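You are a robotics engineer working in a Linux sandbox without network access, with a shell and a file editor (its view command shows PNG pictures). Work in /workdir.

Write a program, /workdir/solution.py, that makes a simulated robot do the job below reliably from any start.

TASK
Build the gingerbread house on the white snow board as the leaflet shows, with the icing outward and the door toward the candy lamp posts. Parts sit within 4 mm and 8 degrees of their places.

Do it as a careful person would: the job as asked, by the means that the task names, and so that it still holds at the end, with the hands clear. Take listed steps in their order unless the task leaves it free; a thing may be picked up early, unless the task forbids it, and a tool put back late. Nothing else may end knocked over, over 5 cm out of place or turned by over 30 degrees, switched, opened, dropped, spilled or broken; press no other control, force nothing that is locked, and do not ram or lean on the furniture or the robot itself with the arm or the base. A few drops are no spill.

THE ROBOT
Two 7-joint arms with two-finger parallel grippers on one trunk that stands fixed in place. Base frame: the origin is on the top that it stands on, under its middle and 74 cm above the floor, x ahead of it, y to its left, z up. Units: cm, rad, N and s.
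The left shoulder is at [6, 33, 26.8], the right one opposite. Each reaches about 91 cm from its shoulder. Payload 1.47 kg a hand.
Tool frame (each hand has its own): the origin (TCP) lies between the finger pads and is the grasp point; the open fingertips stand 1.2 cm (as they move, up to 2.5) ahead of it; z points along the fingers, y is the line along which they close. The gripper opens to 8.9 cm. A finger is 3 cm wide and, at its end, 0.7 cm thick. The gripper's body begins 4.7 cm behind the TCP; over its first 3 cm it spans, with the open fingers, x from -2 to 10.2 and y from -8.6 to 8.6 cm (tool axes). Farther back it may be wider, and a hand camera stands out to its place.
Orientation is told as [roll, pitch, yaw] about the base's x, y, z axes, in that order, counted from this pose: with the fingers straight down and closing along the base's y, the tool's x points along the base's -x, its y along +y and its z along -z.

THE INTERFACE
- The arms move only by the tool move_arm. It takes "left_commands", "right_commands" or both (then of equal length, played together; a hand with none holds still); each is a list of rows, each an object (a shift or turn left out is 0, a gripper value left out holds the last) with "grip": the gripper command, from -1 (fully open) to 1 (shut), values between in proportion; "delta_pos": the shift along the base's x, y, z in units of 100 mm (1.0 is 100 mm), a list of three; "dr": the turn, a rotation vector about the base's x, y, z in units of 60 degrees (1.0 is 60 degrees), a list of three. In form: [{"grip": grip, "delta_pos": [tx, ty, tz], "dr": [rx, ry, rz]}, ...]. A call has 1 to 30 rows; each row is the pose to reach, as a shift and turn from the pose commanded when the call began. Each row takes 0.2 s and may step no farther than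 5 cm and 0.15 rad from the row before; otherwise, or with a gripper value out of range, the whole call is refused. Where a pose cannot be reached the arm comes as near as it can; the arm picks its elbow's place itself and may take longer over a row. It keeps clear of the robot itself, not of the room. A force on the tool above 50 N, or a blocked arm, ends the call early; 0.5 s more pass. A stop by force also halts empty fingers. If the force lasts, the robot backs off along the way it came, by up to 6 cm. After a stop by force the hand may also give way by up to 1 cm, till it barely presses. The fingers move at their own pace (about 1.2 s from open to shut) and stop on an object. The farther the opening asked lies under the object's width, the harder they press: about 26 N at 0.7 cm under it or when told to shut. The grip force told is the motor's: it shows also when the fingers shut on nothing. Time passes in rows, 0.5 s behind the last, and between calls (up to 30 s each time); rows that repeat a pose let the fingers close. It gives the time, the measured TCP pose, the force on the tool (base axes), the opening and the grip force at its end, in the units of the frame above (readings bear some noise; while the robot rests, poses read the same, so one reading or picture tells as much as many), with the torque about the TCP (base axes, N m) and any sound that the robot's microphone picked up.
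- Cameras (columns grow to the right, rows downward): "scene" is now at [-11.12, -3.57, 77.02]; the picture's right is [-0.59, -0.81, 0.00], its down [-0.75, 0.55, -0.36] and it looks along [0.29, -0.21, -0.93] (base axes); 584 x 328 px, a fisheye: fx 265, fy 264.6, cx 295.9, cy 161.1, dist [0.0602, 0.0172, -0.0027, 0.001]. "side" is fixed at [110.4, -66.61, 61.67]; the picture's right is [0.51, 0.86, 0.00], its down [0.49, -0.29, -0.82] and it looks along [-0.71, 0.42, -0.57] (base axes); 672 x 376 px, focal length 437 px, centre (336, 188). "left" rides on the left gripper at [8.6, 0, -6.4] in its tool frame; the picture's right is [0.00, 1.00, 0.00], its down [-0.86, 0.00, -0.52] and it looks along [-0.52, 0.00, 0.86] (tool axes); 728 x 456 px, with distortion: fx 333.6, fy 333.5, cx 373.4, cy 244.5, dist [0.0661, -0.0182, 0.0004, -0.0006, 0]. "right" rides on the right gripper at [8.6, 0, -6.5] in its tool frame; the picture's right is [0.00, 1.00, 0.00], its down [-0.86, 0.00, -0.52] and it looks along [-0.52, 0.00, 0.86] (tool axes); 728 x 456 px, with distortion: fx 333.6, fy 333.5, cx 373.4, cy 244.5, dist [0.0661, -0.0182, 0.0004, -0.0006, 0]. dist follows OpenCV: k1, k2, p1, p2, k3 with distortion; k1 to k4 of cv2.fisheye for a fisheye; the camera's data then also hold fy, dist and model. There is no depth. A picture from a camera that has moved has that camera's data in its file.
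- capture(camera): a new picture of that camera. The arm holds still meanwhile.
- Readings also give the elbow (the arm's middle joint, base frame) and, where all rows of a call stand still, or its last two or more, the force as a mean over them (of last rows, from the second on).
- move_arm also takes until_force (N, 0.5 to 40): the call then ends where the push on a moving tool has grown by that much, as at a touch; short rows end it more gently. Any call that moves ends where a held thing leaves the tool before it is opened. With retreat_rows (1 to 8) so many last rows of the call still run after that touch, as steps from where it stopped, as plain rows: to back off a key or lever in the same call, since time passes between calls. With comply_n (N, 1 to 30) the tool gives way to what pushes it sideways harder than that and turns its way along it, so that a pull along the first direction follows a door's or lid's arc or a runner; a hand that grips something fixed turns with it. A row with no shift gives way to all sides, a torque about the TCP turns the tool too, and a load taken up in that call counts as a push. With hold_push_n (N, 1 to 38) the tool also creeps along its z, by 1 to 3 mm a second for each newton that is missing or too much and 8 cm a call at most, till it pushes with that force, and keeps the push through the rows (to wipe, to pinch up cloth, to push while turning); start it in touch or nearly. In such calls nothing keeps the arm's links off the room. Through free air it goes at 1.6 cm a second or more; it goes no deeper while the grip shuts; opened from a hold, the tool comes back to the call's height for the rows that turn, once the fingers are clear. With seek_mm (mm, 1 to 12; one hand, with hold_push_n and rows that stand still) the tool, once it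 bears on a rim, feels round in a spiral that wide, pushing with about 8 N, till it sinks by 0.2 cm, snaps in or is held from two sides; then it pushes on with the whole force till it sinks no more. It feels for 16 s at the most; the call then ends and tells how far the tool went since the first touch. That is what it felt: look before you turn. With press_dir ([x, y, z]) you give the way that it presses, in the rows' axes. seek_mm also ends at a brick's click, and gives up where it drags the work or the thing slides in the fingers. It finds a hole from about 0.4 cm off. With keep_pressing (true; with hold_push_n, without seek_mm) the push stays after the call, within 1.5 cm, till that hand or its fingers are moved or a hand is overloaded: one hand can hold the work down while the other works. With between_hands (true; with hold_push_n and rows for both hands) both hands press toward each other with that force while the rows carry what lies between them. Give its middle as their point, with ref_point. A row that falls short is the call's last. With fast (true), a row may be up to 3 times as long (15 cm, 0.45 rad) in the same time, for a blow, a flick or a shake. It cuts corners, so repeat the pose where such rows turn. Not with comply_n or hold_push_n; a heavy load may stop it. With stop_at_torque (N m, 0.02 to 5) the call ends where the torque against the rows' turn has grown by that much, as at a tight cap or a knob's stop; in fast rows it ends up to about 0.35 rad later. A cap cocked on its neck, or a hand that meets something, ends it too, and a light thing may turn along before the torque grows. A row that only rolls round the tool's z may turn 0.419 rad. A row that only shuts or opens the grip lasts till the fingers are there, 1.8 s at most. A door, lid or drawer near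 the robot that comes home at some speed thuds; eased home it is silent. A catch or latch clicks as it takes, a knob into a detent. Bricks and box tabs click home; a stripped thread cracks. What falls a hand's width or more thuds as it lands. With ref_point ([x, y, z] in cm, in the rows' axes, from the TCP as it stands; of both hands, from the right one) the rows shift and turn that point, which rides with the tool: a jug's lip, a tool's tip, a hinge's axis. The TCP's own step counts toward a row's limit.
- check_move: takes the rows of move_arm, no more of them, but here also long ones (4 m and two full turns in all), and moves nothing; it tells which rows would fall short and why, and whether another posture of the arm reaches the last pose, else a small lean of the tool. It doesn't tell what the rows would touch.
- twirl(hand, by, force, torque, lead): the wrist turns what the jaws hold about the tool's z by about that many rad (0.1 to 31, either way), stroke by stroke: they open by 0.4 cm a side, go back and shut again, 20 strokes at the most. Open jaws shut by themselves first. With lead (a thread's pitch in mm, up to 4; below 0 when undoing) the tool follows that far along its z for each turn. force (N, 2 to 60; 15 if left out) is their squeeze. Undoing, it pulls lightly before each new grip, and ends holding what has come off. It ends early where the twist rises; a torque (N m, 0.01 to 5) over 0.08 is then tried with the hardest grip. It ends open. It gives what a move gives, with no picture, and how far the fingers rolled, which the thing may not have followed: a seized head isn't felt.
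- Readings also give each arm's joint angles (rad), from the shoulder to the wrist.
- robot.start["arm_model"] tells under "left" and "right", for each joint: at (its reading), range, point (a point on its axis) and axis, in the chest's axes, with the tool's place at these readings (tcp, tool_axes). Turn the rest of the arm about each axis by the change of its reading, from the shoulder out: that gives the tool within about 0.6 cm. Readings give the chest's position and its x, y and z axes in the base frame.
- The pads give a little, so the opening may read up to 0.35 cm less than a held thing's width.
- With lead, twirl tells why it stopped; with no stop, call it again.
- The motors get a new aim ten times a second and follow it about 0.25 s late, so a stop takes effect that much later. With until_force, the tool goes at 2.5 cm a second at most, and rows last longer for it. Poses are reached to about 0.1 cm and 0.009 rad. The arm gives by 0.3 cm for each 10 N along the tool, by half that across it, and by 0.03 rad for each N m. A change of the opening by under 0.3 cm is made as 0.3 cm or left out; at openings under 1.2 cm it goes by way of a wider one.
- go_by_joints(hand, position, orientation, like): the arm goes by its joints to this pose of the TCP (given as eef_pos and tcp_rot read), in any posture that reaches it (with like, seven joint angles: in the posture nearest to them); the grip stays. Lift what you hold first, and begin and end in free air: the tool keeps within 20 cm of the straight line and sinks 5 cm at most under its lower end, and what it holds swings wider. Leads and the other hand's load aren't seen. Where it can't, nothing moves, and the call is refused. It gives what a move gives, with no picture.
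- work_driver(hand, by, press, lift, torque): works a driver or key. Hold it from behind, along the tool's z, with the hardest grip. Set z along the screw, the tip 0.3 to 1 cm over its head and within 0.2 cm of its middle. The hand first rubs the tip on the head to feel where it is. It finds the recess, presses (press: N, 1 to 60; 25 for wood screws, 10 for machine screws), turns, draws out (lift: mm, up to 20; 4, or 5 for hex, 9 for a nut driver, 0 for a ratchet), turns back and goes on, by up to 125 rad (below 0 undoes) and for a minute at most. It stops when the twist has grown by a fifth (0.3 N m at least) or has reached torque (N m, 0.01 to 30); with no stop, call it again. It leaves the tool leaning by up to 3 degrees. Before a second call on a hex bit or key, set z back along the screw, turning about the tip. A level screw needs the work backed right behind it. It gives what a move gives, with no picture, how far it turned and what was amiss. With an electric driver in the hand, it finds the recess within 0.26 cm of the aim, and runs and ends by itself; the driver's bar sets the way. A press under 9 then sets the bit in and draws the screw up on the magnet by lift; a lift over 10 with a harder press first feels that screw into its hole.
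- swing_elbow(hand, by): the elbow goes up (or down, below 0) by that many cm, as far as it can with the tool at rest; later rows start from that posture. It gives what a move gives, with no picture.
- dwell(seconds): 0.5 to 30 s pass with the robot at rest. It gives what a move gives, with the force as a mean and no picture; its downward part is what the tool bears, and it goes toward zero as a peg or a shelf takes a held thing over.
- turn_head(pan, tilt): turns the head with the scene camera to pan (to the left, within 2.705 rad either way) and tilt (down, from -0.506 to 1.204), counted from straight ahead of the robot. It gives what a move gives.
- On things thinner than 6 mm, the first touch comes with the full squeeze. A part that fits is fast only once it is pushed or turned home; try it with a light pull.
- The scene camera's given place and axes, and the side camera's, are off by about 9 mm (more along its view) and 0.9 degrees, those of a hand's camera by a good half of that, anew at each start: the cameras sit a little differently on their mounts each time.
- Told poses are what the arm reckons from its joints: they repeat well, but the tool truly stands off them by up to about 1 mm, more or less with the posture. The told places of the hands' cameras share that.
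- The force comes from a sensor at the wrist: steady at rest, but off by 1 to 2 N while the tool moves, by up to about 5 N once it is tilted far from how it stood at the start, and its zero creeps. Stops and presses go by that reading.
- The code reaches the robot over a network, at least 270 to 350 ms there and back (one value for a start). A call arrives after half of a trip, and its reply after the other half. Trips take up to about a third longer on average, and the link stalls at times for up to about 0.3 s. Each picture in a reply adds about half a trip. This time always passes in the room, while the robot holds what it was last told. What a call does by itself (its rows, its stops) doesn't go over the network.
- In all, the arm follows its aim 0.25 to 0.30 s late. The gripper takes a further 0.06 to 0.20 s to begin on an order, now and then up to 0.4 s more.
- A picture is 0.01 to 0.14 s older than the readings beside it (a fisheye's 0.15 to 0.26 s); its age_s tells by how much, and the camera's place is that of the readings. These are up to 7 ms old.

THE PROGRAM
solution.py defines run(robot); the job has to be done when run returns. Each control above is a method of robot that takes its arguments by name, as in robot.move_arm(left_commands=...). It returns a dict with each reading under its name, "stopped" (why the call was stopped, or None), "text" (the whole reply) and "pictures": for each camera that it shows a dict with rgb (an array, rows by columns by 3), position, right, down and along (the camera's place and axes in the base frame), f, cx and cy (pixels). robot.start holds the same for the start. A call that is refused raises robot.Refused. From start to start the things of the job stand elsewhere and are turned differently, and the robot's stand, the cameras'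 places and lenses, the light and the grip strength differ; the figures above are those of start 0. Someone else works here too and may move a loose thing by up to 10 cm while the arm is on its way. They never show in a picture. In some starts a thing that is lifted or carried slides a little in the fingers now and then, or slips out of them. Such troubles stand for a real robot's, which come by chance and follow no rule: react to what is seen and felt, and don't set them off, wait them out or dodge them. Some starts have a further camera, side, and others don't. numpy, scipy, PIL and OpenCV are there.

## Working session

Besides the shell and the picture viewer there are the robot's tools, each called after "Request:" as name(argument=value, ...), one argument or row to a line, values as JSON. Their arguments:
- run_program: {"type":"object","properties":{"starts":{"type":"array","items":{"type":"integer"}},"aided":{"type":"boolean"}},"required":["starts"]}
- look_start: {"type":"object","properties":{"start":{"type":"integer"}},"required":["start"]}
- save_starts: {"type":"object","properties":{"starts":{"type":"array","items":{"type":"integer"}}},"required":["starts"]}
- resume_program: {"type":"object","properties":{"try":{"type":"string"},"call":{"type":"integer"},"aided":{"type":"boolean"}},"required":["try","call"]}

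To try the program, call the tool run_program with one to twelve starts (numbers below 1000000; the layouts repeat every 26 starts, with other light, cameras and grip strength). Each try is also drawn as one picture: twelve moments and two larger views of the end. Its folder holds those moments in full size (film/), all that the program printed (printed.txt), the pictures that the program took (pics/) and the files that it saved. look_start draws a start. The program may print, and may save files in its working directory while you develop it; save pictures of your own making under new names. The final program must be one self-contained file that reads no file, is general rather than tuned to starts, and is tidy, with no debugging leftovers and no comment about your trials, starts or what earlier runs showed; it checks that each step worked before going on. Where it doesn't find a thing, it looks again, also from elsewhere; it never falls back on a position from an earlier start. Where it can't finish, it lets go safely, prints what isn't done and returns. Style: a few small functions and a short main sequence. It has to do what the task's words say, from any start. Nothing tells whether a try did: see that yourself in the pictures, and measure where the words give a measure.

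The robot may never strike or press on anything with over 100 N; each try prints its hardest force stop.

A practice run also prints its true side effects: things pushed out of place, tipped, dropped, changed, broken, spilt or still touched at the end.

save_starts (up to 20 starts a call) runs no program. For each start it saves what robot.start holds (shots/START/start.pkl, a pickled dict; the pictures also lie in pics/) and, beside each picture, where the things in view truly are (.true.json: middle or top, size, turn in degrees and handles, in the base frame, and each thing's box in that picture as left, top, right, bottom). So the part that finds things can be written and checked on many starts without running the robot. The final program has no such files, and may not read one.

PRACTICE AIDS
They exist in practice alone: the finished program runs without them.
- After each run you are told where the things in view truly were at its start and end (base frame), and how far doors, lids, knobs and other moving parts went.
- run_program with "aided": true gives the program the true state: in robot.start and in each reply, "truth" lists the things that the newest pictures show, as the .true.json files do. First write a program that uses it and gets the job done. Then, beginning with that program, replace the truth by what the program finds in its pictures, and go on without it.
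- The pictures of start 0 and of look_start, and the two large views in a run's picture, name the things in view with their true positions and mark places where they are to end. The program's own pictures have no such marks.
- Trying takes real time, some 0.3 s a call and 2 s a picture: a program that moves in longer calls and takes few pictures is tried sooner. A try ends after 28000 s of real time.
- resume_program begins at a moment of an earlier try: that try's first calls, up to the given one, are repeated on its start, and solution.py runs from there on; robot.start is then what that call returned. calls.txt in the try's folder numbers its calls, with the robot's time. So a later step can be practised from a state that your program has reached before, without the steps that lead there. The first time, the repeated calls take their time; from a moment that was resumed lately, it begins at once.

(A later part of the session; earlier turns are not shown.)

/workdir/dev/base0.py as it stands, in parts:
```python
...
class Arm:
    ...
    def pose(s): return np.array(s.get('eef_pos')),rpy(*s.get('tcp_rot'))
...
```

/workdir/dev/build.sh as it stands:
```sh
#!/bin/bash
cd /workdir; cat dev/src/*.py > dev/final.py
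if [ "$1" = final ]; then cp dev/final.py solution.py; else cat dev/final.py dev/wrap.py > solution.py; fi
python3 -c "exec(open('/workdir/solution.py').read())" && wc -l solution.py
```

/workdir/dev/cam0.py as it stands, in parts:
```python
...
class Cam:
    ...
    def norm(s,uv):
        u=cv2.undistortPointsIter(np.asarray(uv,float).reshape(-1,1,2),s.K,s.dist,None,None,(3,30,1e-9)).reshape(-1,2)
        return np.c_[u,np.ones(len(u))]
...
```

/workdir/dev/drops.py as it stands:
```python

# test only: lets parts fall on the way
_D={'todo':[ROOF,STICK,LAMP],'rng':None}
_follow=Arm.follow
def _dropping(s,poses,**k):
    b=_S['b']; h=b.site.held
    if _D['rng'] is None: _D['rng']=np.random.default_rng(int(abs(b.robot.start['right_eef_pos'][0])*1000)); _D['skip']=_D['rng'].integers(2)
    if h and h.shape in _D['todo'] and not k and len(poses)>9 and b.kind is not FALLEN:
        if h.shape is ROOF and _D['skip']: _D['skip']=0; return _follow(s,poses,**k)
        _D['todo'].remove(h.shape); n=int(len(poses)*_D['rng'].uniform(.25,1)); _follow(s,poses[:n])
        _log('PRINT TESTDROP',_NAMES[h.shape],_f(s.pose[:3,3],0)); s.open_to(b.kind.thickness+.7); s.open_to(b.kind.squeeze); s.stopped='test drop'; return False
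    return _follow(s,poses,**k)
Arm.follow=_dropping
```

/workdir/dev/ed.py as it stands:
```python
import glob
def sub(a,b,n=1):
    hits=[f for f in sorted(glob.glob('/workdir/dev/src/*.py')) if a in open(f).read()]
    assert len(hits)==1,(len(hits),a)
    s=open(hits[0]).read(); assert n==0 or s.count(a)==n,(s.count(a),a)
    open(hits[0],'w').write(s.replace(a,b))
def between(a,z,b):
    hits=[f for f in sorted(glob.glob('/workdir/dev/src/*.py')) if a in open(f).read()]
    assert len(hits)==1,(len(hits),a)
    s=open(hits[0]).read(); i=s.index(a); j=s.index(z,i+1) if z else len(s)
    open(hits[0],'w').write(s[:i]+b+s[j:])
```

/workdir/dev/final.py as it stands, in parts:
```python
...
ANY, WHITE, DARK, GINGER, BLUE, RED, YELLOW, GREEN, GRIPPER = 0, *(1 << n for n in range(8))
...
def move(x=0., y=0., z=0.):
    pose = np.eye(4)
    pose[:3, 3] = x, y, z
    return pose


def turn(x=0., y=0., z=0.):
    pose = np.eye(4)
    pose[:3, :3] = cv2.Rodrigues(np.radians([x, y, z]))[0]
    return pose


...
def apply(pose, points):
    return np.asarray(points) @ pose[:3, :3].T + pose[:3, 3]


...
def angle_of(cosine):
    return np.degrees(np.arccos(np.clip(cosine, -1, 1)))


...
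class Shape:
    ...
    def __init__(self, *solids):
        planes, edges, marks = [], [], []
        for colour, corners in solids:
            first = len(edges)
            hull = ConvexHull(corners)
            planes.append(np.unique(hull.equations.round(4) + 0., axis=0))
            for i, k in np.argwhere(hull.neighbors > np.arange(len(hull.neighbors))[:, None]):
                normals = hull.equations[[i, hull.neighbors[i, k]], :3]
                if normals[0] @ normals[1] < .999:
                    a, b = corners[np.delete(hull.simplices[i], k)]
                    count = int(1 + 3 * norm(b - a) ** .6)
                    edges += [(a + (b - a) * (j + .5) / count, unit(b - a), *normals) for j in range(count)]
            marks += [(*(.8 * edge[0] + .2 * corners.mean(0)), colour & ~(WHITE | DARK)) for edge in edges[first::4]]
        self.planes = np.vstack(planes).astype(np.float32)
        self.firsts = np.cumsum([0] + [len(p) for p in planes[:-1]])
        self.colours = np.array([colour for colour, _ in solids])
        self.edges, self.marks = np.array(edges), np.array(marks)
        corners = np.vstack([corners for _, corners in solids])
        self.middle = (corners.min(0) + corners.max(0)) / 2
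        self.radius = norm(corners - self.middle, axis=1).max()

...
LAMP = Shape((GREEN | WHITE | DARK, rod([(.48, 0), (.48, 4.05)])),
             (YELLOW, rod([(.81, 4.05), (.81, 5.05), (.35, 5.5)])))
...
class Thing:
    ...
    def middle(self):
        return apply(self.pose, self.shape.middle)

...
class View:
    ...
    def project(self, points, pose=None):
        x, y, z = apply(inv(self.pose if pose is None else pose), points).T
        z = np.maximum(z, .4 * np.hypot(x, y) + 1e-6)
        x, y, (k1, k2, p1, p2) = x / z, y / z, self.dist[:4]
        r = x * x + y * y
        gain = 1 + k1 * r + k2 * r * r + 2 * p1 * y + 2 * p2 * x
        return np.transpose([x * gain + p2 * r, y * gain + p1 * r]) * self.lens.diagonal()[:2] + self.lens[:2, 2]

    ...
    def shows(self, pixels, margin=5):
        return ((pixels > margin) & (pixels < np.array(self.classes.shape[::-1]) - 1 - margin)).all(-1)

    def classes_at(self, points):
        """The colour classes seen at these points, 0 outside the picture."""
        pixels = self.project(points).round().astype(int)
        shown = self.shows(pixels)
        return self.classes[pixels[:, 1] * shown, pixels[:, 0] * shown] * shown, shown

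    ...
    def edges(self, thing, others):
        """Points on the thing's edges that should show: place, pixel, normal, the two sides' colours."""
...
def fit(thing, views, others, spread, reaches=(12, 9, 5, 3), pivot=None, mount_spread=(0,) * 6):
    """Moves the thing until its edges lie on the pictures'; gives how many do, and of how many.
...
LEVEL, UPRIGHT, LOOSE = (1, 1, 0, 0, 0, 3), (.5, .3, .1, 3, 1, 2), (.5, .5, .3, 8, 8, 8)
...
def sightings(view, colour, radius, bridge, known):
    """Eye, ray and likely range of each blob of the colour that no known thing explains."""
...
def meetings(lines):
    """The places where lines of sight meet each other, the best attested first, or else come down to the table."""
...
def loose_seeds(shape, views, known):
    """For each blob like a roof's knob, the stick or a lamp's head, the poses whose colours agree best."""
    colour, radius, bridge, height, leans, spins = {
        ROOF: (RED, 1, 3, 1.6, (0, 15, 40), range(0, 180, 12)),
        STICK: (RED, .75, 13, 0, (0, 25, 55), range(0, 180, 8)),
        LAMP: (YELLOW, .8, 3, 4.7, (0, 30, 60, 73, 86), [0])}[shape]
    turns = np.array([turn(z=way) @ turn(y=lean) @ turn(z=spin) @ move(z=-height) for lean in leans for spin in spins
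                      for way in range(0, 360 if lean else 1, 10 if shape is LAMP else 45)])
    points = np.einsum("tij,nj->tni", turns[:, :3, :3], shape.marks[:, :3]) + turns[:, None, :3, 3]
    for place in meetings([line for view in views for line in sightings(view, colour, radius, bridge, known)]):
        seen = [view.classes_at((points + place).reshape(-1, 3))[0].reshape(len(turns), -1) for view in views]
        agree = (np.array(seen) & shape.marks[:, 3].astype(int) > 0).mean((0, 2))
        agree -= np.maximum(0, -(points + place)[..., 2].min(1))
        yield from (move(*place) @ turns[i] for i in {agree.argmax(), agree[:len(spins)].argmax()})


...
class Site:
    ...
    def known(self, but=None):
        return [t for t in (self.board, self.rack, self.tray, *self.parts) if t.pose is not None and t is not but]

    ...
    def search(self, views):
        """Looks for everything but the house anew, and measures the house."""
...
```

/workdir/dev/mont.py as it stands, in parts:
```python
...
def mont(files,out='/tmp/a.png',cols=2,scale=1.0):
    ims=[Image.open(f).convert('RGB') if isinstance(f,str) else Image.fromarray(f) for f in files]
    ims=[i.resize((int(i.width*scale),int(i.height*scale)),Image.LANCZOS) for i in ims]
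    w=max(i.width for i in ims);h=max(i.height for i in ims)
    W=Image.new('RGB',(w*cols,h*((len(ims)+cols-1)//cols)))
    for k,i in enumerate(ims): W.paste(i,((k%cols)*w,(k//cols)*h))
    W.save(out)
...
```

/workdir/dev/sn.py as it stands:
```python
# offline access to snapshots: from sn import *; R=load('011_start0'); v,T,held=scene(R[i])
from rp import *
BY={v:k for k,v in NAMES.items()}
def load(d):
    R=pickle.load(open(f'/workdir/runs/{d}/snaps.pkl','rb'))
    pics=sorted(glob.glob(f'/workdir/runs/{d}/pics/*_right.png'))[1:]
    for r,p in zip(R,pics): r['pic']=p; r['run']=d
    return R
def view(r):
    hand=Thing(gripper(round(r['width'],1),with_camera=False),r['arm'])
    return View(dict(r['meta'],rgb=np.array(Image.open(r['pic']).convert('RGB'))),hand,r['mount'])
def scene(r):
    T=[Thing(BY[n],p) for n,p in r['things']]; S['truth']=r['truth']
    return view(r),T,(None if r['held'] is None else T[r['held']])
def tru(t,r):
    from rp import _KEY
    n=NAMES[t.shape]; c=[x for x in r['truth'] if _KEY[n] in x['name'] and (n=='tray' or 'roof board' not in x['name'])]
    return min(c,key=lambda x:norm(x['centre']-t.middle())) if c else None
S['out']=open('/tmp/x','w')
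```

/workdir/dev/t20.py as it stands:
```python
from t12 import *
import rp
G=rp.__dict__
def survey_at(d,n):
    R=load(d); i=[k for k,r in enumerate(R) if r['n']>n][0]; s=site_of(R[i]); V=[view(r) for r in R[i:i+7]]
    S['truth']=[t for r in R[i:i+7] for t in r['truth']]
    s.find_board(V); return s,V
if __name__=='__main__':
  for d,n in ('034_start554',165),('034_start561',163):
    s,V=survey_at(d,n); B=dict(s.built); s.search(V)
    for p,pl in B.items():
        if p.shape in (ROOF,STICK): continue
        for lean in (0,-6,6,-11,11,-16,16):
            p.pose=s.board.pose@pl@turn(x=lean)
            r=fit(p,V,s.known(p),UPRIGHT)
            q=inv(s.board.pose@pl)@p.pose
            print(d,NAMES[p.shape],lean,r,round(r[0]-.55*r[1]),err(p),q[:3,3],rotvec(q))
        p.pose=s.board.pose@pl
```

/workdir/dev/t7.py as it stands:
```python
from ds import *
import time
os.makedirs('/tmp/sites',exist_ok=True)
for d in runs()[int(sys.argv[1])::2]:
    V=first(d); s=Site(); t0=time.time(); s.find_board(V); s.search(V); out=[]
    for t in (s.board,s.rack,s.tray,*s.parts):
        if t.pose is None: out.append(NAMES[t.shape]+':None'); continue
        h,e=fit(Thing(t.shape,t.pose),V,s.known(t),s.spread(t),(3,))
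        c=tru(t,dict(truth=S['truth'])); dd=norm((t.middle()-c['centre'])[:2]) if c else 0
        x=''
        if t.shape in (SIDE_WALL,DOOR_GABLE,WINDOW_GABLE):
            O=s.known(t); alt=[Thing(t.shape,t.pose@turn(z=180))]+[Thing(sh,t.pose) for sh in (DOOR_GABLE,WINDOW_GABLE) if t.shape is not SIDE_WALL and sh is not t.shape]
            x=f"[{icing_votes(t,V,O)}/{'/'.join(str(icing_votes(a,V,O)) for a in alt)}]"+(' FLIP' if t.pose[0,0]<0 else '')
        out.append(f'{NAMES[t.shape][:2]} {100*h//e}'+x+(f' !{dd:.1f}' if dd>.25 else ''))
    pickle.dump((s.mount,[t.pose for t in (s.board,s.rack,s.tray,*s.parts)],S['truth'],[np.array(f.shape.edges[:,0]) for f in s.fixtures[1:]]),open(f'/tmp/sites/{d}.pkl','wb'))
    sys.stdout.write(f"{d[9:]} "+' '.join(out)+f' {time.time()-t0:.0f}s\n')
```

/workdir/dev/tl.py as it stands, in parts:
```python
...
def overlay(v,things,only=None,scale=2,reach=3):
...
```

```bash
cd /workdir/runs; grep -v "track\|best" 035_start554/out.txt | cut -c1-170 | head -48
```

```text
[38 513s] PLAN roof drawback [0.5] tcp (-0.3 0.3 3.6) z (-0.15 0.15 -0.98) pick lean/twist (1 -33) 267 put (9 -8) 210 cpu 49
[45 533s]   grip 1.45 1.93 16.7
[50 550s] stop: stopped in row 9 (right hand): the force on the tool changed by as much as was asked; the  F [-0.2, 0.1, 0.7]
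[51 551s]   feel left 0.31 z 4.58
[74 614s] PLAN window drawback [1] tcp (-0.6 0.0 8.5) z (0.17 0.00 -0.98) pick lean/twist (-6 12) 138 put (2 10) 143 cpu 63
[80 628s]   grip 0.2 0.59 26.7
[83 634s]   load at(49.7 -10.6 13.2) tilt 0 ERR(0.0 0.0 0.0) ttilt 0 grip (-0.51 -0.04 8.46) (0.18 0.00 -0.98) w 0.59 25.7
[85 640s]   feel left 0.39 z 10.92
[86 641s]   gauged grip (-0.51 -0.04 8.45)
[88 642s]   load at(49.6 -11.4 8.4) tilt 0 ERR(0.1 -0.0 0.0) ttilt 0 grip (-0.51 -0.04 8.45) (0.18 0.00 -0.98) w 0.59 26.1
[91 650s] stop: stopped in row 11 (right hand): the force on the tool changed by as much as was asked; the F [-0.9, 0.2, -0.3]
[92 652s] stop: stopped in row 5 (right hand): the force on the tool changed by as much as was asked; the  F [-0.2, 0.2, -0.3]
[92 652s]   feel left 0.42 z 10.6
[94 656s]   feel left 0.3 z 9.7
[94 656s] LOWER True (-0.05 -0.01 0.05)
[104 680s] INSPECT [0.06, 0.16, 0.56, 2.89]
[106 682s] PLAN side drawback [0.5] tcp (-0.0 0.0 5.1) z (0.00 0.00 -1.00) pick lean/twist (0 -1) 231 put (-0 0) 231 cpu 65
[113 700s]   grip 0.2 0.59 26.3
[116 706s]   load at(43.4 -15.4 14.3) tilt 0 ERR(0.1 -0.0 1.1) ttilt 1 grip (0.03 -0.06 5.11) (-0.00 -0.00 -1.00) w 0.59 25.9
[117 712s] stop: stopped in row 20 (right hand): the force on the tool changed by as much as was asked; the F [-0.3, 0.0, 0.8]
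[118 713s] stop: stopped in row 2 (right hand): the force on the tool changed by as much as was asked; the  F [-0.2, 0.1, 0.5]
[118 713s]   feel left 0.54 z 8.65
[119 715s] stop: stopped in row 5 (right hand): the force on the tool changed by as much as was asked; the  F [0.2, -0.2, 0.6]
[119 715s]   feel left 1.4 z 8.61
[120 716s]   gauged grip (0.03 -0.06 6.11)
[122 719s]   load at(43.3 -15.4 6.2) tilt 0 ERR(0.0 0.0 0.1) ttilt 1 grip (0.03 -0.06 6.11) (-0.00 -0.00 -1.00) w 0.59 25.9
[124 724s] stop: stopped in row 14 (right hand): the force on the tool changed by as much as was asked; the F [-0.5, -0.1, 0.8]
[125 726s]   feel left 0.39 z 7.44
[125 726s] LOWER True (-0.04 0.05 0.13)
[135 748s] INSPECT [0.05, 0.15, 0.27, 0.29]
[137 750s] PLAN roof drawback [0.5] tcp (0.3 -0.3 3.6) z (0.15 -0.15 -0.98) pick lean/twist (9 -8) 210 put (1 -32) 268 cpu 68
[144 767s]   grip 1.45 1.93 16.2
[148 776s]   measured at(44.3 -15.7 14.6) tilt 40 ERR(-0.0 0.0 -0.0) ttilt 40 grip (0.08 -0.21 3.64) (0.15 -0.14 -0.98)
[148 776s]   load at(44.3 -15.7 14.6) tilt 40 ERR(-0.0 0.0 -0.0) ttilt 40 grip (0.08 -0.21 3.64) (0.15 -0.14 -0.98) w 1.93 16.0
[151 780s]   measured at(44.3 -15.7 12.3) tilt 40 ERR(0.0 -0.1 -0.0) ttilt 39 grip (0.16 -0.24 3.58) (0.15 -0.14 -0.98)
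[151 780s]   load at(44.3 -15.7 12.3) tilt 40 ERR(0.0 -0.1 -0.0) ttilt 39 grip (0.16 -0.24 3.58) (0.15 -0.14 -0.98) w 1.93 15.9
[153 785s] stop: stopped in row 11 (right hand): the force on the tool changed by as much as was asked; the F [-0.1, 0.2, 0.7]
[154 786s] LOWER True (0.11 0.06 -0.12)
[164 811s] INSPECT [0.15, 0.22, 0.28, 0.0, 0.1]
[166 813s] PLAN roof drawback [0.5] tcp (-0.3 -0.3 3.6) z (-0.15 -0.15 -0.98) pick lean/twist (-8 -8) 124 put (16 28) 200 cpu 71
[172 827s]   grip 1.45 1.93 15.6
[176 835s]   measured at(52.4 -17.7 14.7) tilt 40 ERR(-0.0 -0.0 -0.0) ttilt 40 grip (-0.18 -0.26 3.58) (-0.15 -0.15 -0.98)
[176 835s]   load at(52.4 -17.7 14.7) tilt 40 ERR(-0.0 -0.0 -0.0) ttilt 40 grip (-0.18 -0.26 3.58) (-0.15 -0.15 -0.98) w 1.93 16.1
[179 839s]   measured at(52.5 -17.7 12.2) tilt 40 ERR(-0.0 -0.1 -0.0) ttilt 40 grip (-0.21 -0.26 3.56) (-0.15 -0.15 -0.98)
[179 839s]   load at(52.5 -17.7 12.2) tilt 40 ERR(-0.0 -0.1 -0.0) ttilt 40 grip (-0.21 -0.26 3.56) (-0.15 -0.15 -0.98) w 1.93 16.2
[181 844s]   feel left 0.16 z 12.26
[181 844s] LOWER True (-0.09 -0.02 -0.04)
[192 870s] INSPECT [0.32, 0.26, 0.24, 0.0, 0.27, 0.18]
```

Request:
resume_program(
  try="034_start561",
  call=163,
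  aided=true,
)

```text
start 561: the program ran to its end; ended at 2003 s after 654 calls; force stops 0; side effects: none; picture: runs/036_start561/film.png
truly, at the start (base frame, cm): white snow board middle [49.3, -17.2, 1.2], turned 18.0 degrees; gingerbread window gable middle [23.5, -6.8, 6.5], turned 0.0 degrees; gingerbread door gable middle [23.5, -12.4, 6.5], turned 0.0 degrees; gingerbread side wall middle [23.5, -18.0, 4.2], turned 0.0 degrees; gingerbread side wall middle [23.5, -23.6, 4.2], turned 0.0 degrees; gingerbread roof middle [76.0, -10.3, 2.3], turned 85.0 degrees; gingerbread roof middle [75.0, -21.9, 2.3], turned 85.0 degrees; peppermint ridge stick middle [74.3, -30.8, 2.3], turned 85.0 degrees; candy lamp post middle [12.2, -23.9, 0.7], turned -88.0 degrees; candy lamp post middle [34.8, -23.0, 0.7], turned -97.0 degrees; iced fir cookie middle [23.5, -29.2, 4.4], turned 0.0 degrees; gingerbread leaflet middle [42.7, 11.2, 13.3], turned 6.0 degrees; gingerbread rack middle [23.5, -18.0, 1.2], turned 0.0 degrees
truly, at the end (base frame, cm): white snow board middle [49.4, -17.2, 1.2], turned 18.0 degrees; gingerbread window gable middle [46.9, -9.7, 6.7], turned -161.0 degrees; gingerbread door gable middle [50.3, -20.1, 6.7], turned 18.0 degrees; gingerbread side wall middle [53.4, -13.3, 4.4], turned 109.0 degrees; gingerbread side wall middle [43.8, -16.5, 4.4], turned -72.0 degrees; gingerbread roof middle [52.5, -13.6, 10.7], turned 18.0 degrees; gingerbread roof middle [44.7, -16.2, 10.7], turned -162.0 degrees; peppermint ridge stick middle [48.6, -15.0, 13.1], turned -162.0 degrees; candy lamp post middle [49.1, -25.5, 4.0], turned -17.0 degrees; candy lamp post middle [54.5, -23.8, 4.0], turned 115.0 degrees; iced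 fir cookie middle [59.2, -21.6, 4.6], turned 18.0 degrees; gingerbread rack middle [23.5, -18.1, 1.2], turned 0.0 degrees; gingerbread leaflet middle [42.7, 11.2, 13.3], turned 6.0 degrees; roof board middle [75.3, -19.7, 1.1], turned -5.0 degrees
left lamp post: no part for it is within reach
left lamp post: no part for it is within reach
The house is built.
```

```bash
cd /workdir/runs; grep "PLAN\|PRINT\|INSPECT\|check" 036_start561/out.txt | cut -c1-190; grep "best lamp" 036_start561/out.txt | cut -c1-190 | tail -12
```

```text
[23 440s] PLAN roof drawback [0.5] tcp (-0.0 -0.4 3.6) z (-0.00 -0.21 -0.98) pick lean/twist (-1 1) 175 put (-1 -12) 165 cpu 20
[56 530s] PLAN window drawback [1] tcp (-0.6 0.0 8.5) z (0.17 0.00 -0.98) pick lean/twist (-15 6) 161 put (-3 9) 170 cpu 33
[86 598s] INSPECT [0.14, 0.08, 1.28, 0.12]
[88 600s] PLAN side drawback [0.5] tcp (0.0 -0.0 5.1) z (-0.00 0.00 -1.00) pick lean/twist (3 -10) 265 put (-0 -0) 266 cpu 36
[117 668s] INSPECT [0.15, 0.05, 0.1, 0.14]
[119 670s] PLAN roof drawback [0.5] tcp (0.4 0.0 3.6) z (0.21 0.00 -0.98) pick lean/twist (12 -1) 80 put (9 -27) 172 cpu 39
[145 727s] INSPECT [0.16, 0.07, 0.08, 0.25, 0.17]
[147 729s] PLAN roof drawback [0.5] tcp (0.3 -0.3 3.6) z (0.15 -0.15 -0.98) pick lean/twist (7 -9) 204 put (-18 27) 132 cpu 42
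[173 788s] INSPECT [0.23, 0.25, 0.0, 0.25, 0.15, 0.26]
[175 790s] PLAN stick drawback [0] tcp (0.0 0.0 1.6) z (-0.00 -0.00 -1.00) pick lean/twist (0 1) 173 put (-0 -0) 265 cpu 46
[200 847s] INSPECT [0.14, 0.25, 0.0, 0.25, 0.15, 0.26, 0.36]
[219 896s] PLAN none lamp at(34.7 -23.1 0.8) tilt 86 ERR(-0.1 -0.1 0.1) ttilt 86
[220 897s] PLAN none lamp at(34.7 -23.1 0.8) tilt 86 ERR(-0.1 -0.1 0.1) ttilt 86
[222 898s] PLAN fallen drawback [0.8333333333333334] tcp (2.1 0.0 2.2) z (-1.00 0.00 -0.00) pick lean/twist (1 -4) 175 put (-4 -0) 86 cpu 60
[274 1036s] PLAN fallen drawback [0.3333333333333333] tcp (2.5 0.0 3.1) z (-0.82 0.00 -0.57) pick lean/twist (31 2) 98 put (55 -5) 274 cpu 82
[342 1229s] PLAN lamp drawback [0] tcp (-0.1 -0.1 5.1) z (0.13 0.22 -0.97) pick lean/twist (-15 -1) 256 put (14 5) 105 cpu 140
[372 1320s] INSPECT [0.19, 0.22, 0.0, 0.25, 0.08, 0.25, 0.25, 0.24]
[391 1367s] PLAN none lamp at(12.3 -24.6 1.0) tilt 86 ERR(0.1 -0.7 0.3) ttilt 86
[392 1368s] PLAN none lamp at(12.3 -24.6 1.0) tilt 86 ERR(0.1 -0.7 0.3) ttilt 86
[394 1369s] check: right hand would fall short: row 7 (row 7: the arm would meet the robot's body; short by 2.5 cm and 0.0 rad; another posture of the arm reaches the last pose)
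[395 1369s] check: right hand would fall short: row 7 (row 7: the arm would meet the robot's body; short by 2.5 cm and 0.0 rad; another posture of the arm reaches the last pose)
[395 1369s] PLAN none lamp at(12.3 -24.6 1.0) tilt 86 ERR(0.1 -0.7 0.3) ttilt 86
[397 1371s] check: right hand would fall short: row 7 (row 7: the arm would meet the robot's body; short by 2.5 cm and 0.0 rad; another posture of the arm reaches the last pose)
[398 1371s] check: right hand would fall short: row 7 (row 7: the arm would meet the robot's body; short by 2.5 cm and 0.0 rad; another posture of the arm reaches the last pose)
[398 1371s] PLAN none lamp at(12.3 -24.6 1.0) tilt 86 ERR(0.1 -0.7 0.3) ttilt 86
[400 1372s] check: right hand would fall short: row 7 (row 7: the arm would meet the robot's body; short by 2.5 cm and 0.0 rad; another posture of the arm reaches the last pose)
[401 1372s] check: right hand would fall short: row 7 (row 7: the arm would meet the robot's body; short by 2.5 cm and 0.0 rad; another posture of the arm reaches the last pose)
[401 1372s] PLAN none lamp at(12.3 -24.6 1.0) tilt 86 ERR(0.1 -0.7 0.3) ttilt 86
[403 1374s] check: right hand would fall short: row 7 (row 7: the arm would meet the robot's body; short by 2.5 cm and 0.0 rad; another posture of the arm reaches the last pose)
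[404 1374s] check: right hand would fall short: row 7 (row 7: the arm would meet the robot's body; short by 2.5 cm and 0.0 rad; another posture of the arm reaches the last pose)
[404 1374s] PLAN none lamp at(12.3 -24.6 1.0) tilt 86 ERR(0.1 -0.7 0.3) ttilt 86
[404 1374s] PRINT left lamp post: no part for it is within reach
[441 1467s] PLAN none lamp at(12.1 -25.0 1.0) tilt 86 ERR(-0.1 -1.1 0.3) ttilt 86
[442 1468s] PLAN none lamp at(12.1 -25.0 1.0) tilt 86 ERR(-0.1 -1.1 0.3) ttilt 86
[443 1469s] PLAN none lamp at(12.1 -25.0 1.0) tilt 86 ERR(-0.1 -1.1 0.3) ttilt 86
[444 1470s] PLAN none lamp at(12.1 -25.0 1.0) tilt 86 ERR(-0.1 -1.1 0.3) ttilt 86
[445 1471s] PLAN none lamp at(12.1 -25.0 1.0) tilt 86 ERR(-0.1 -1.1 0.3) ttilt 86
[446 1472s] PLAN none lamp at(12.1 -25.0 1.0) tilt 86 ERR(-0.1 -1.1 0.3) ttilt 86
[446 1472s] PRINT left lamp post: no part for it is within reach
[498 1604s] PLAN none lamp at(12.3 -24.0 0.9) tilt 86 ERR(0.1 -0.1 0.2) ttilt 86
[499 1605s] PLAN none lamp at(12.3 -24.0 0.9) tilt 86 ERR(0.1 -0.1 0.2) ttilt 86
[501 1606s] PLAN fallen drawback [1.6666666666666667] tcp (2.5 -0.0 1.9) z (-0.91 0.00 0.42) pick lean/twist (-1 29) 156 put (-29 -3) 257 cpu 189
[554 1743s] PLAN fallen drawback [0.3333333333333333] tcp (2.5 0.0 3.1) z (-0.82 0.00 -0.57) pick lean/twist (31 1) 97 put (55 -5) 274 cpu 206
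[589 1836s] PLAN lamp drawback [0] tcp (0.1 -0.1 5.1) z (-0.13 0.22 -0.97) pick lean/twist (-14 -7) 279 put (14 5) 107 cpu 234
[621 1934s] INSPECT [0.16, 0.22, 0.0, 0.25, 0.06, 0.21, 0.25, 0.18, 0.17]
[623 1936s] PLAN fir drawback [0] tcp (0.1 -0.0 5.3) z (-0.26 0.00 -0.97) pick lean/twist (0 15) 172 put (-5 14) 186 cpu 238
[653 2001s] INSPECT [0.12, 0.17, 0.0, 0.25, 0.08, 0.18, 0.23, 0.24, 0.29, 0.21]
[654 2002s] PRINT The house is built.
[337 1207s]   best lamp [(81, 165), (72, 245), (17, 156)] at(12.1 -25.0 1.0) tilt 85 ERR(-0.1 -1.1 0.3) ttilt 86
[387 1347s]   best lamp [(104, 111), (92, 102), (81, 93)] at(12.3 -24.6 0.9) tilt 86 ERR(0.1 -0.7 0.2) ttilt 86
[419 1402s]   best lamp [(85, 99), (80, 87), (81, 93)] at(12.1 -25.0 1.0) tilt 88 ERR(-0.1 -1.1 0.3) ttilt 86
[437 1446s]   best lamp [(103, 120), (88, 104), (73, 94)] at(12.1 -25.0 1.0) tilt 86 ERR(-0.1 -1.1 0.3) ttilt 86
[437 1446s]   best lamp [(118, 142), (114, 140), (106, 136)] at(54.3 -24.0 4.0) tilt 2 ERR(-0.2 -0.2 -0.0) ttilt 0
[476 1531s]   best lamp [(206, 256), (199, 236), (170, 186)] at(12.5 -23.9 1.0) tilt 83 ERR(0.3 -0.0 0.3) ttilt 86
[494 1584s]   best lamp [(119, 216), (91, 111), (86, 98)] at(12.3 -24.0 0.9) tilt 85 ERR(0.1 -0.1 0.2) ttilt 86
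[531 1677s]   best lamp [(239, 309), (85, 98), (82, 98)] at(69.7 -25.4 1.8) tilt 86 ERR(-0.1 -0.1 0.1) ttilt 86
[531 1677s]   best lamp [(115, 139), (113, 142), (113, 142)] at(54.4 -23.9 4.0) tilt 1 ERR(-0.1 -0.1 -0.0) ttilt 0
[549 1723s]   best lamp [(230, 307), (105, 120), (82, 93)] at(69.7 -25.4 1.7) tilt 84 ERR(-0.1 -0.1 0.0) ttilt 86
[549 1723s]   best lamp [(120, 140), (113, 142), (113, 142)] at(54.4 -23.9 4.0) tilt 1 ERR(-0.1 -0.1 0.0) ttilt 0
[584 1814s]   best lamp [(166, 182), (88, 96), (91, 110)] at(69.7 -20.4 3.9) tilt 0 ERR(-0.1 -0.1 0.1) ttilt 0
```

View /workdir/runs/036_start561/film.png

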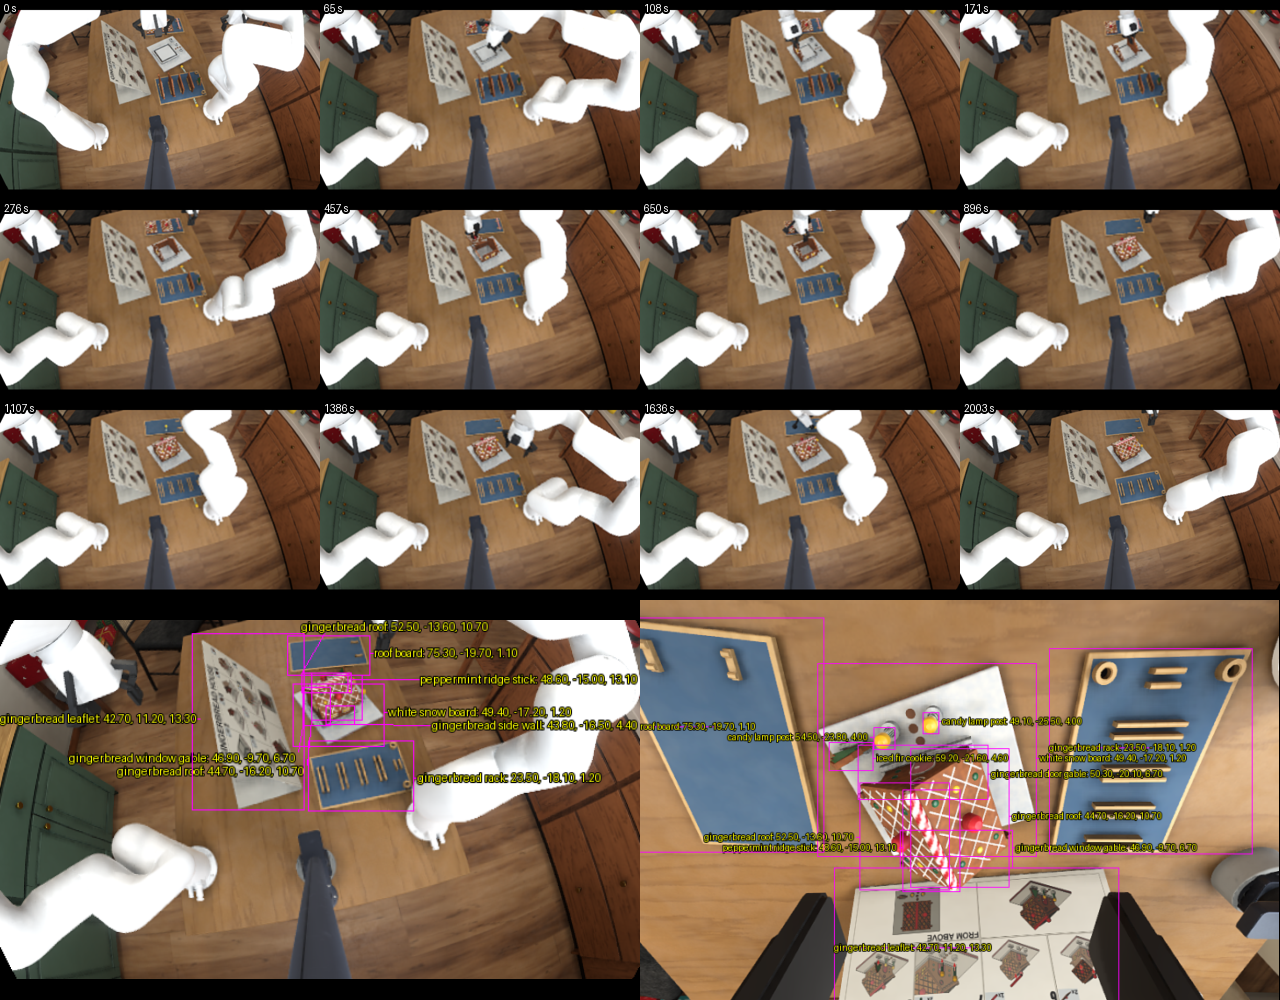

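```bash
cd /workdir/dev; cat > t22.py <<'EOF'
from t20 import *
d='036_start561'
for n in 372,404:
    s,V=survey_at(d,n); s.search(V)
    L=[p for p in s.parts if p.shape is LAMP and p not in s.built][0]; print(err(L))
    O=s.known(L); best=L.pose
    for L.pose in loose_seeds(LAMP,V,O):
        a=L.middle(); t0=angle_of(L.pose[2,2]); r=fit(L,V,O,LOOSE)
        if norm(a-(12.2,-24,1))<4: print(a,round(t0),r,err(L))
    L.pose=best
    if n==372:
        ims=[]
        for v in V:
            px=v.project([L.middle()])[0]
            if v.shows(px[None],0)[0]:
                im=overlay(v,s.known(),[L],scale=3); im=cv2.copyMakeBorder(im,300,300,300,300,0); x,y=(px*3).astype(int)+300
                ims.append(im[y-220:y+220,x-220:x+220])
        mont(ims,'/tmp/a.png',3)
EOF
python3 t22.py
```

```text
Traceback (most recent call last):
  File "/workdir/dev/t22.py", line 4, in <module>
    s,V=survey_at(d,n); s.search(V)
                        ~~~~~~~~^^^
  File "<string>", line 841, in search
ValueError: matmul: Input operand 0 does not have enough dimensions (has 0, gufunc core with signature (n?,k),(k,m?)->(n?,m?) requires 1)
```

View /tmp/a.png

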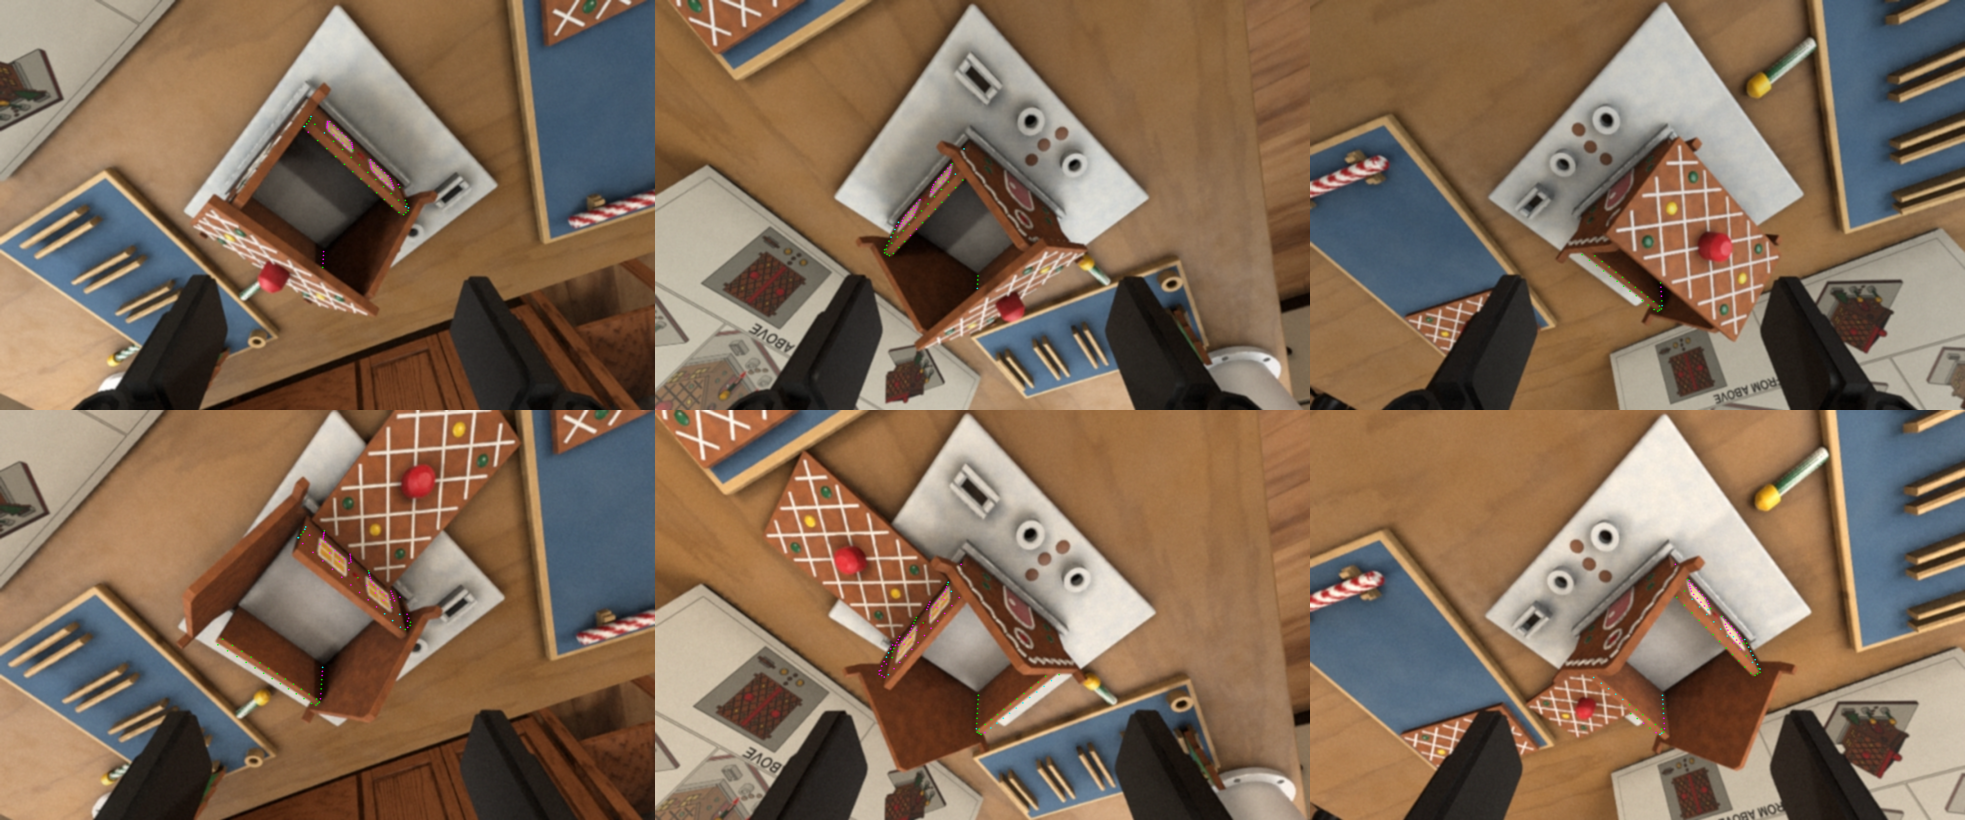

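```bash
cd /workdir/dev; ls ../runs/036_start561/pics | head -8; ls ../runs/036_start561/pics/*_right.png | wc -l; python3 -c "
import pickle;print(len(pickle.load(open('/workdir/runs/036_start561/snaps.pkl','rb'))))"; sed -i "s|pics=sorted(glob.glob(f'/workdir/runs/{d}/pics/\*_right.png'))\[1:\]|pics=sorted(glob.glob(f'/workdir/runs/{d}/pics/*_right.png'))[-len(R):]|" sn.py; python3 t22.py
```

```text
205_right.json
205_right.png
208_right.json
208_right.png
210_right.json
210_right.png
212_right.json
212_right.png
185
185
at(12.3 -24.6 0.9) tilt 86 ERR(0.1 -0.7 0.2) ttilt 86
[ 10.31 -24.04  -0.76] 0 (75, 165) at(10.4 -24.3 -0.9) tilt 8 ERR(-1.8 -0.4 -1.6) ttilt 86
[ 12.13 -24.7    1.05] 86 (79, 229) at(12.3 -24.6 0.9) tilt 86 ERR(0.1 -0.7 0.2) ttilt 86
at(12.1 -25.0 1.0) tilt 88 ERR(-0.1 -1.1 0.3) ttilt 86
[ 10.39 -24.01  -0.66] 0 (80, 165) at(10.4 -24.3 -0.8) tilt 8 ERR(-1.8 -0.4 -1.5) ttilt 86
[ 12.07 -24.98   1.15] 86 (66, 252) at(12.1 -25.0 1.0) tilt 88 ERR(-0.1 -1.1 0.3) ttilt 86
```

View /tmp/a.png

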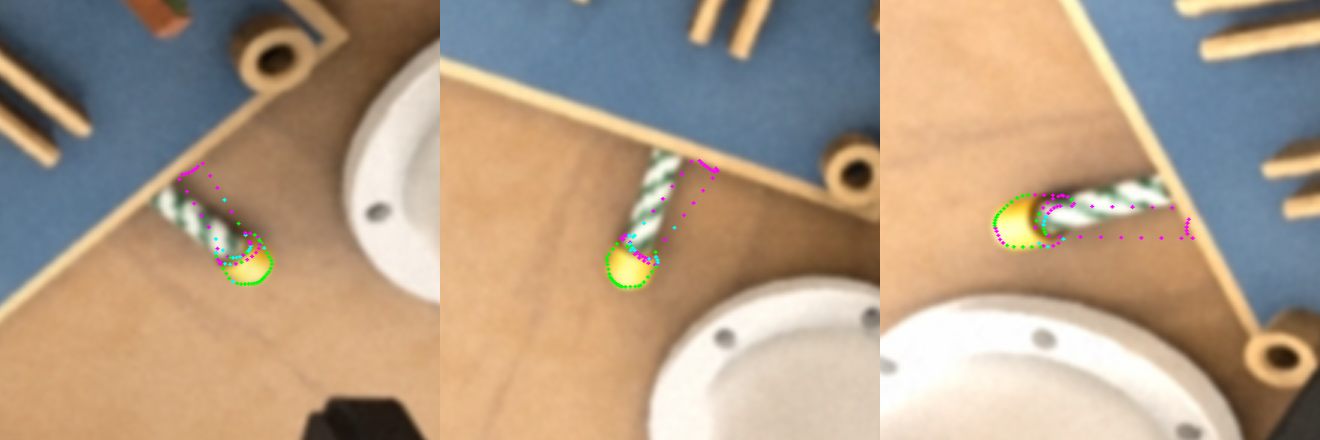

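```bash
cd /workdir/dev; cat > t23.py <<'EOF'
from t20 import *
d='036_start561'
shape=LAMP
for n in 372,404:
    s,V=survey_at(d,n); s.search(V)
    L=[p for p in s.parts if p.shape is LAMP and p not in s.built][0]; O=s.known(L)
    for place in meetings([line for view in V for line in sightings(view, YELLOW,.8,3, O)]):
        if norm(place-(11,-24,1))>3: continue
        print(place)
        for way in range(120,240,10):
            T=move(*place)@turn(z=way)@turn(y=86)@move(z=-4.7); P=apply(T,shape.marks[:,:3])
            seen=np.array([v.classes_at(P)[0] for v in V]); g=shape.marks[:,3].astype(int)
            L.pose=T; r=fit(L,V,O,LOOSE)
            print(way,[round(float((seen[:,g==c]&k>0).mean()),3) for c,k in ((GREEN,GREEN),(GREEN,WHITE),(YELLOW,YELLOW))],(g==GREEN).sum(),len(g),r,err(L))
EOF
python3 t23.py
```

```text
[ 10.31 -24.04   1.19]
120 [0.0, 0.0, 0.304] 33 72 (68, 247) at(11.2 -25.8 0.9) tilt 88 ERR(-1.0 -1.9 0.2) ttilt 86
130 [0.0, 0.004, 0.311] 33 72 (66, 269) at(11.6 -25.6 1.0) tilt 89 ERR(-0.6 -1.7 0.3) ttilt 86
140 [0.0, 0.022, 0.308] 33 72 (62, 267) at(11.8 -25.3 0.9) tilt 87 ERR(-0.4 -1.4 0.2) ttilt 86
150 [0.009, 0.048, 0.3] 33 72 (68, 251) at(12.1 -25.0 0.9) tilt 87 ERR(-0.1 -1.1 0.2) ttilt 86
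160 [0.004, 0.095, 0.33] 33 72 (79, 229) at(12.3 -24.6 0.9) tilt 86 ERR(0.1 -0.7 0.2) ttilt 86
170 [0.004, 0.165, 0.315] 33 72 (139, 220) at(12.3 -24.0 0.9) tilt 86 ERR(0.1 -0.1 0.2) ttilt 86
180 [0.022, 0.381, 0.297] 33 72 (135, 221) at(12.3 -24.0 0.9) tilt 86 ERR(0.1 -0.1 0.2) ttilt 86
190 [0.013, 0.264, 0.289] 33 72 (130, 215) at(12.3 -24.0 0.9) tilt 86 ERR(0.1 -0.1 0.2) ttilt 86
200 [0.0, 0.104, 0.304] 33 72 (84, 231) at(12.2 -23.4 1.0) tilt 89 ERR(0.0 0.5 0.3) ttilt 86
210 [0.0, 0.061, 0.286] 33 72 (69, 242) at(12.1 -23.2 1.0) tilt 88 ERR(-0.1 0.7 0.3) ttilt 86
220 [0.0, 0.022, 0.282] 33 72 (56, 257) at(11.9 -22.8 1.0) tilt 86 ERR(-0.3 1.1 0.3) ttilt 86
230 [0.0, 0.0, 0.297] 33 72 (59, 260) at(11.7 -22.5 1.1) tilt 86 ERR(-0.5 1.4 0.4) ttilt 86
[ 10.39 -24.01   1.29]
120 [0.0, 0.0, 0.3] 33 72 (68, 248) at(11.3 -25.8 1.0) tilt 89 ERR(-0.9 -1.9 0.3) ttilt 86
130 [0.0, 0.0, 0.308] 33 72 (68, 269) at(11.6 -25.6 1.0) tilt 90 ERR(-0.6 -1.7 0.3) ttilt 86
140 [0.0, 0.017, 0.308] 33 72 (67, 267) at(11.8 -25.3 0.9) tilt 88 ERR(-0.4 -1.4 0.2) ttilt 86
150 [0.009, 0.048, 0.315] 33 72 (66, 252) at(12.1 -25.0 1.0) tilt 88 ERR(-0.1 -1.1 0.3) ttilt 86
160 [0.004, 0.087, 0.308] 33 72 (80, 233) at(12.3 -24.6 1.0) tilt 86 ERR(0.1 -0.7 0.3) ttilt 86
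170 [0.004, 0.165, 0.3] 33 72 (127, 219) at(12.4 -24.0 1.0) tilt 86 ERR(0.2 -0.1 0.3) ttilt 86
180 [0.009, 0.364, 0.293] 33 72 (125, 213) at(12.3 -24.0 0.9) tilt 86 ERR(0.1 -0.1 0.2) ttilt 86
190 [0.017, 0.238, 0.286] 33 72 (130, 214) at(12.3 -23.9 0.9) tilt 86 ERR(0.1 -0.0 0.2) ttilt 86
200 [0.0, 0.104, 0.297] 33 72 (96, 214) at(12.3 -23.7 0.9) tilt 86 ERR(0.1 0.2 0.2) ttilt 86
210 [0.004, 0.056, 0.315] 33 72 (68, 246) at(12.1 -23.1 1.0) tilt 88 ERR(-0.1 0.8 0.3) ttilt 86
220 [0.0, 0.026, 0.289] 33 72 (56, 256) at(11.9 -22.7 1.0) tilt 86 ERR(-0.3 1.2 0.3) ttilt 86
230 [0.0, 0.004, 0.311] 33 72 (54, 260) at(11.7 -22.5 1.1) tilt 88 ERR(-0.5 1.4 0.4) ttilt 86
```

```bash
cd /workdir/dev; python3 - <<'EOF'
from ed import *
sub('''colour & ~(WHITE | DARK)) for edge in edges[first::4]]''','''colour & ~DARK) for edge in edges[first::4]]''')
sub('''        agree = (np.array(seen) & shape.marks[:, 3].astype(int) > 0).mean((0, 2))
        agree -= np.maximum(0, -(points + place)[..., 2].min(1))
        yield from (move(*place) @ turns[i] for i in {agree.argmax(), agree[:len(spins)].argmax()})
''','''        shared, sunk = np.array(seen) & shape.marks[:, 3].astype(int), np.maximum(0, -(points + place)[..., 2].min(1))
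        scores = [(colours > 0).mean((0, 2)) - sunk for colours in (shared, shared & ~WHITE)]
        for best in {score[:count].argmax() for score in scores for count in (len(spins), len(turns))}:
            yield move(*place) @ turns[best]
''')
EOF
python3 t22.py; cat ds.py | head -30; ls /tmp/sites | wc -l
```

```text
at(12.3 -24.0 0.9) tilt 86 ERR(0.1 -0.1 0.2) ttilt 86
[ 10.31 -24.04  -0.76] 0 (75, 165) at(10.4 -24.3 -0.9) tilt 8 ERR(-1.8 -0.4 -1.6) ttilt 86
[ 12.13 -24.7    1.05] 86 (79, 229) at(12.3 -24.6 0.9) tilt 86 ERR(0.1 -0.7 0.2) ttilt 86
[ 12.25 -24.04   1.05] 86 (135, 221) at(12.3 -24.0 0.9) tilt 86 ERR(0.1 -0.1 0.2) ttilt 86
at(12.3 -24.0 0.9) tilt 86 ERR(0.1 -0.1 0.2) ttilt 86
[ 10.39 -24.01  -0.66] 0 (80, 165) at(10.4 -24.3 -0.8) tilt 8 ERR(-1.8 -0.4 -1.5) ttilt 86
[ 12.07 -24.98   1.15] 86 (66, 252) at(12.1 -25.0 1.0) tilt 88 ERR(-0.1 -1.1 0.3) ttilt 86
[ 12.33 -24.01   1.15] 86 (125, 213) at(12.3 -24.0 0.9) tilt 86 ERR(0.1 -0.1 0.2) ttilt 86
# first-survey data set
from sn import *
def runs():
    out=[]
    for d in sorted(glob.glob('/workdir/runs/*/snaps.pkl')):
        n=d.split('/')[-2]
        if n[:3] in ('017','022','023','024') or n[:3]>'024' or n in('021_start0','021_start101'):
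            R=pickle.load(open(d,'rb'))
            if R and len(R)>=7 and R[0]['n']<8 and not R[0]['things']: out.append(n)
    return out
def first(d):
    R=load(d)[:7]; T={}
    for r in R:
        for t in r['truth']: T[t['name'],tuple(np.round(t['centre']))]=t
    S['truth']=list(T.values())
    return [view(r) for r in R]
32
```

```bash
cd /workdir/dev; sed -e "s/'todo':\[ROOF,STICK,LAMP\]/'todo':[ROOF]/" -e "s/uniform(.25,1)/uniform(.62,.92)/" drops.py > drops2.py; ./build.sh; cat drops2.py >> ../solution.py; (nohup python3 t7.py 0 > /tmp/t7_0 2>&1 &) ; sleep 1
```

```text
1244 solution.py
```

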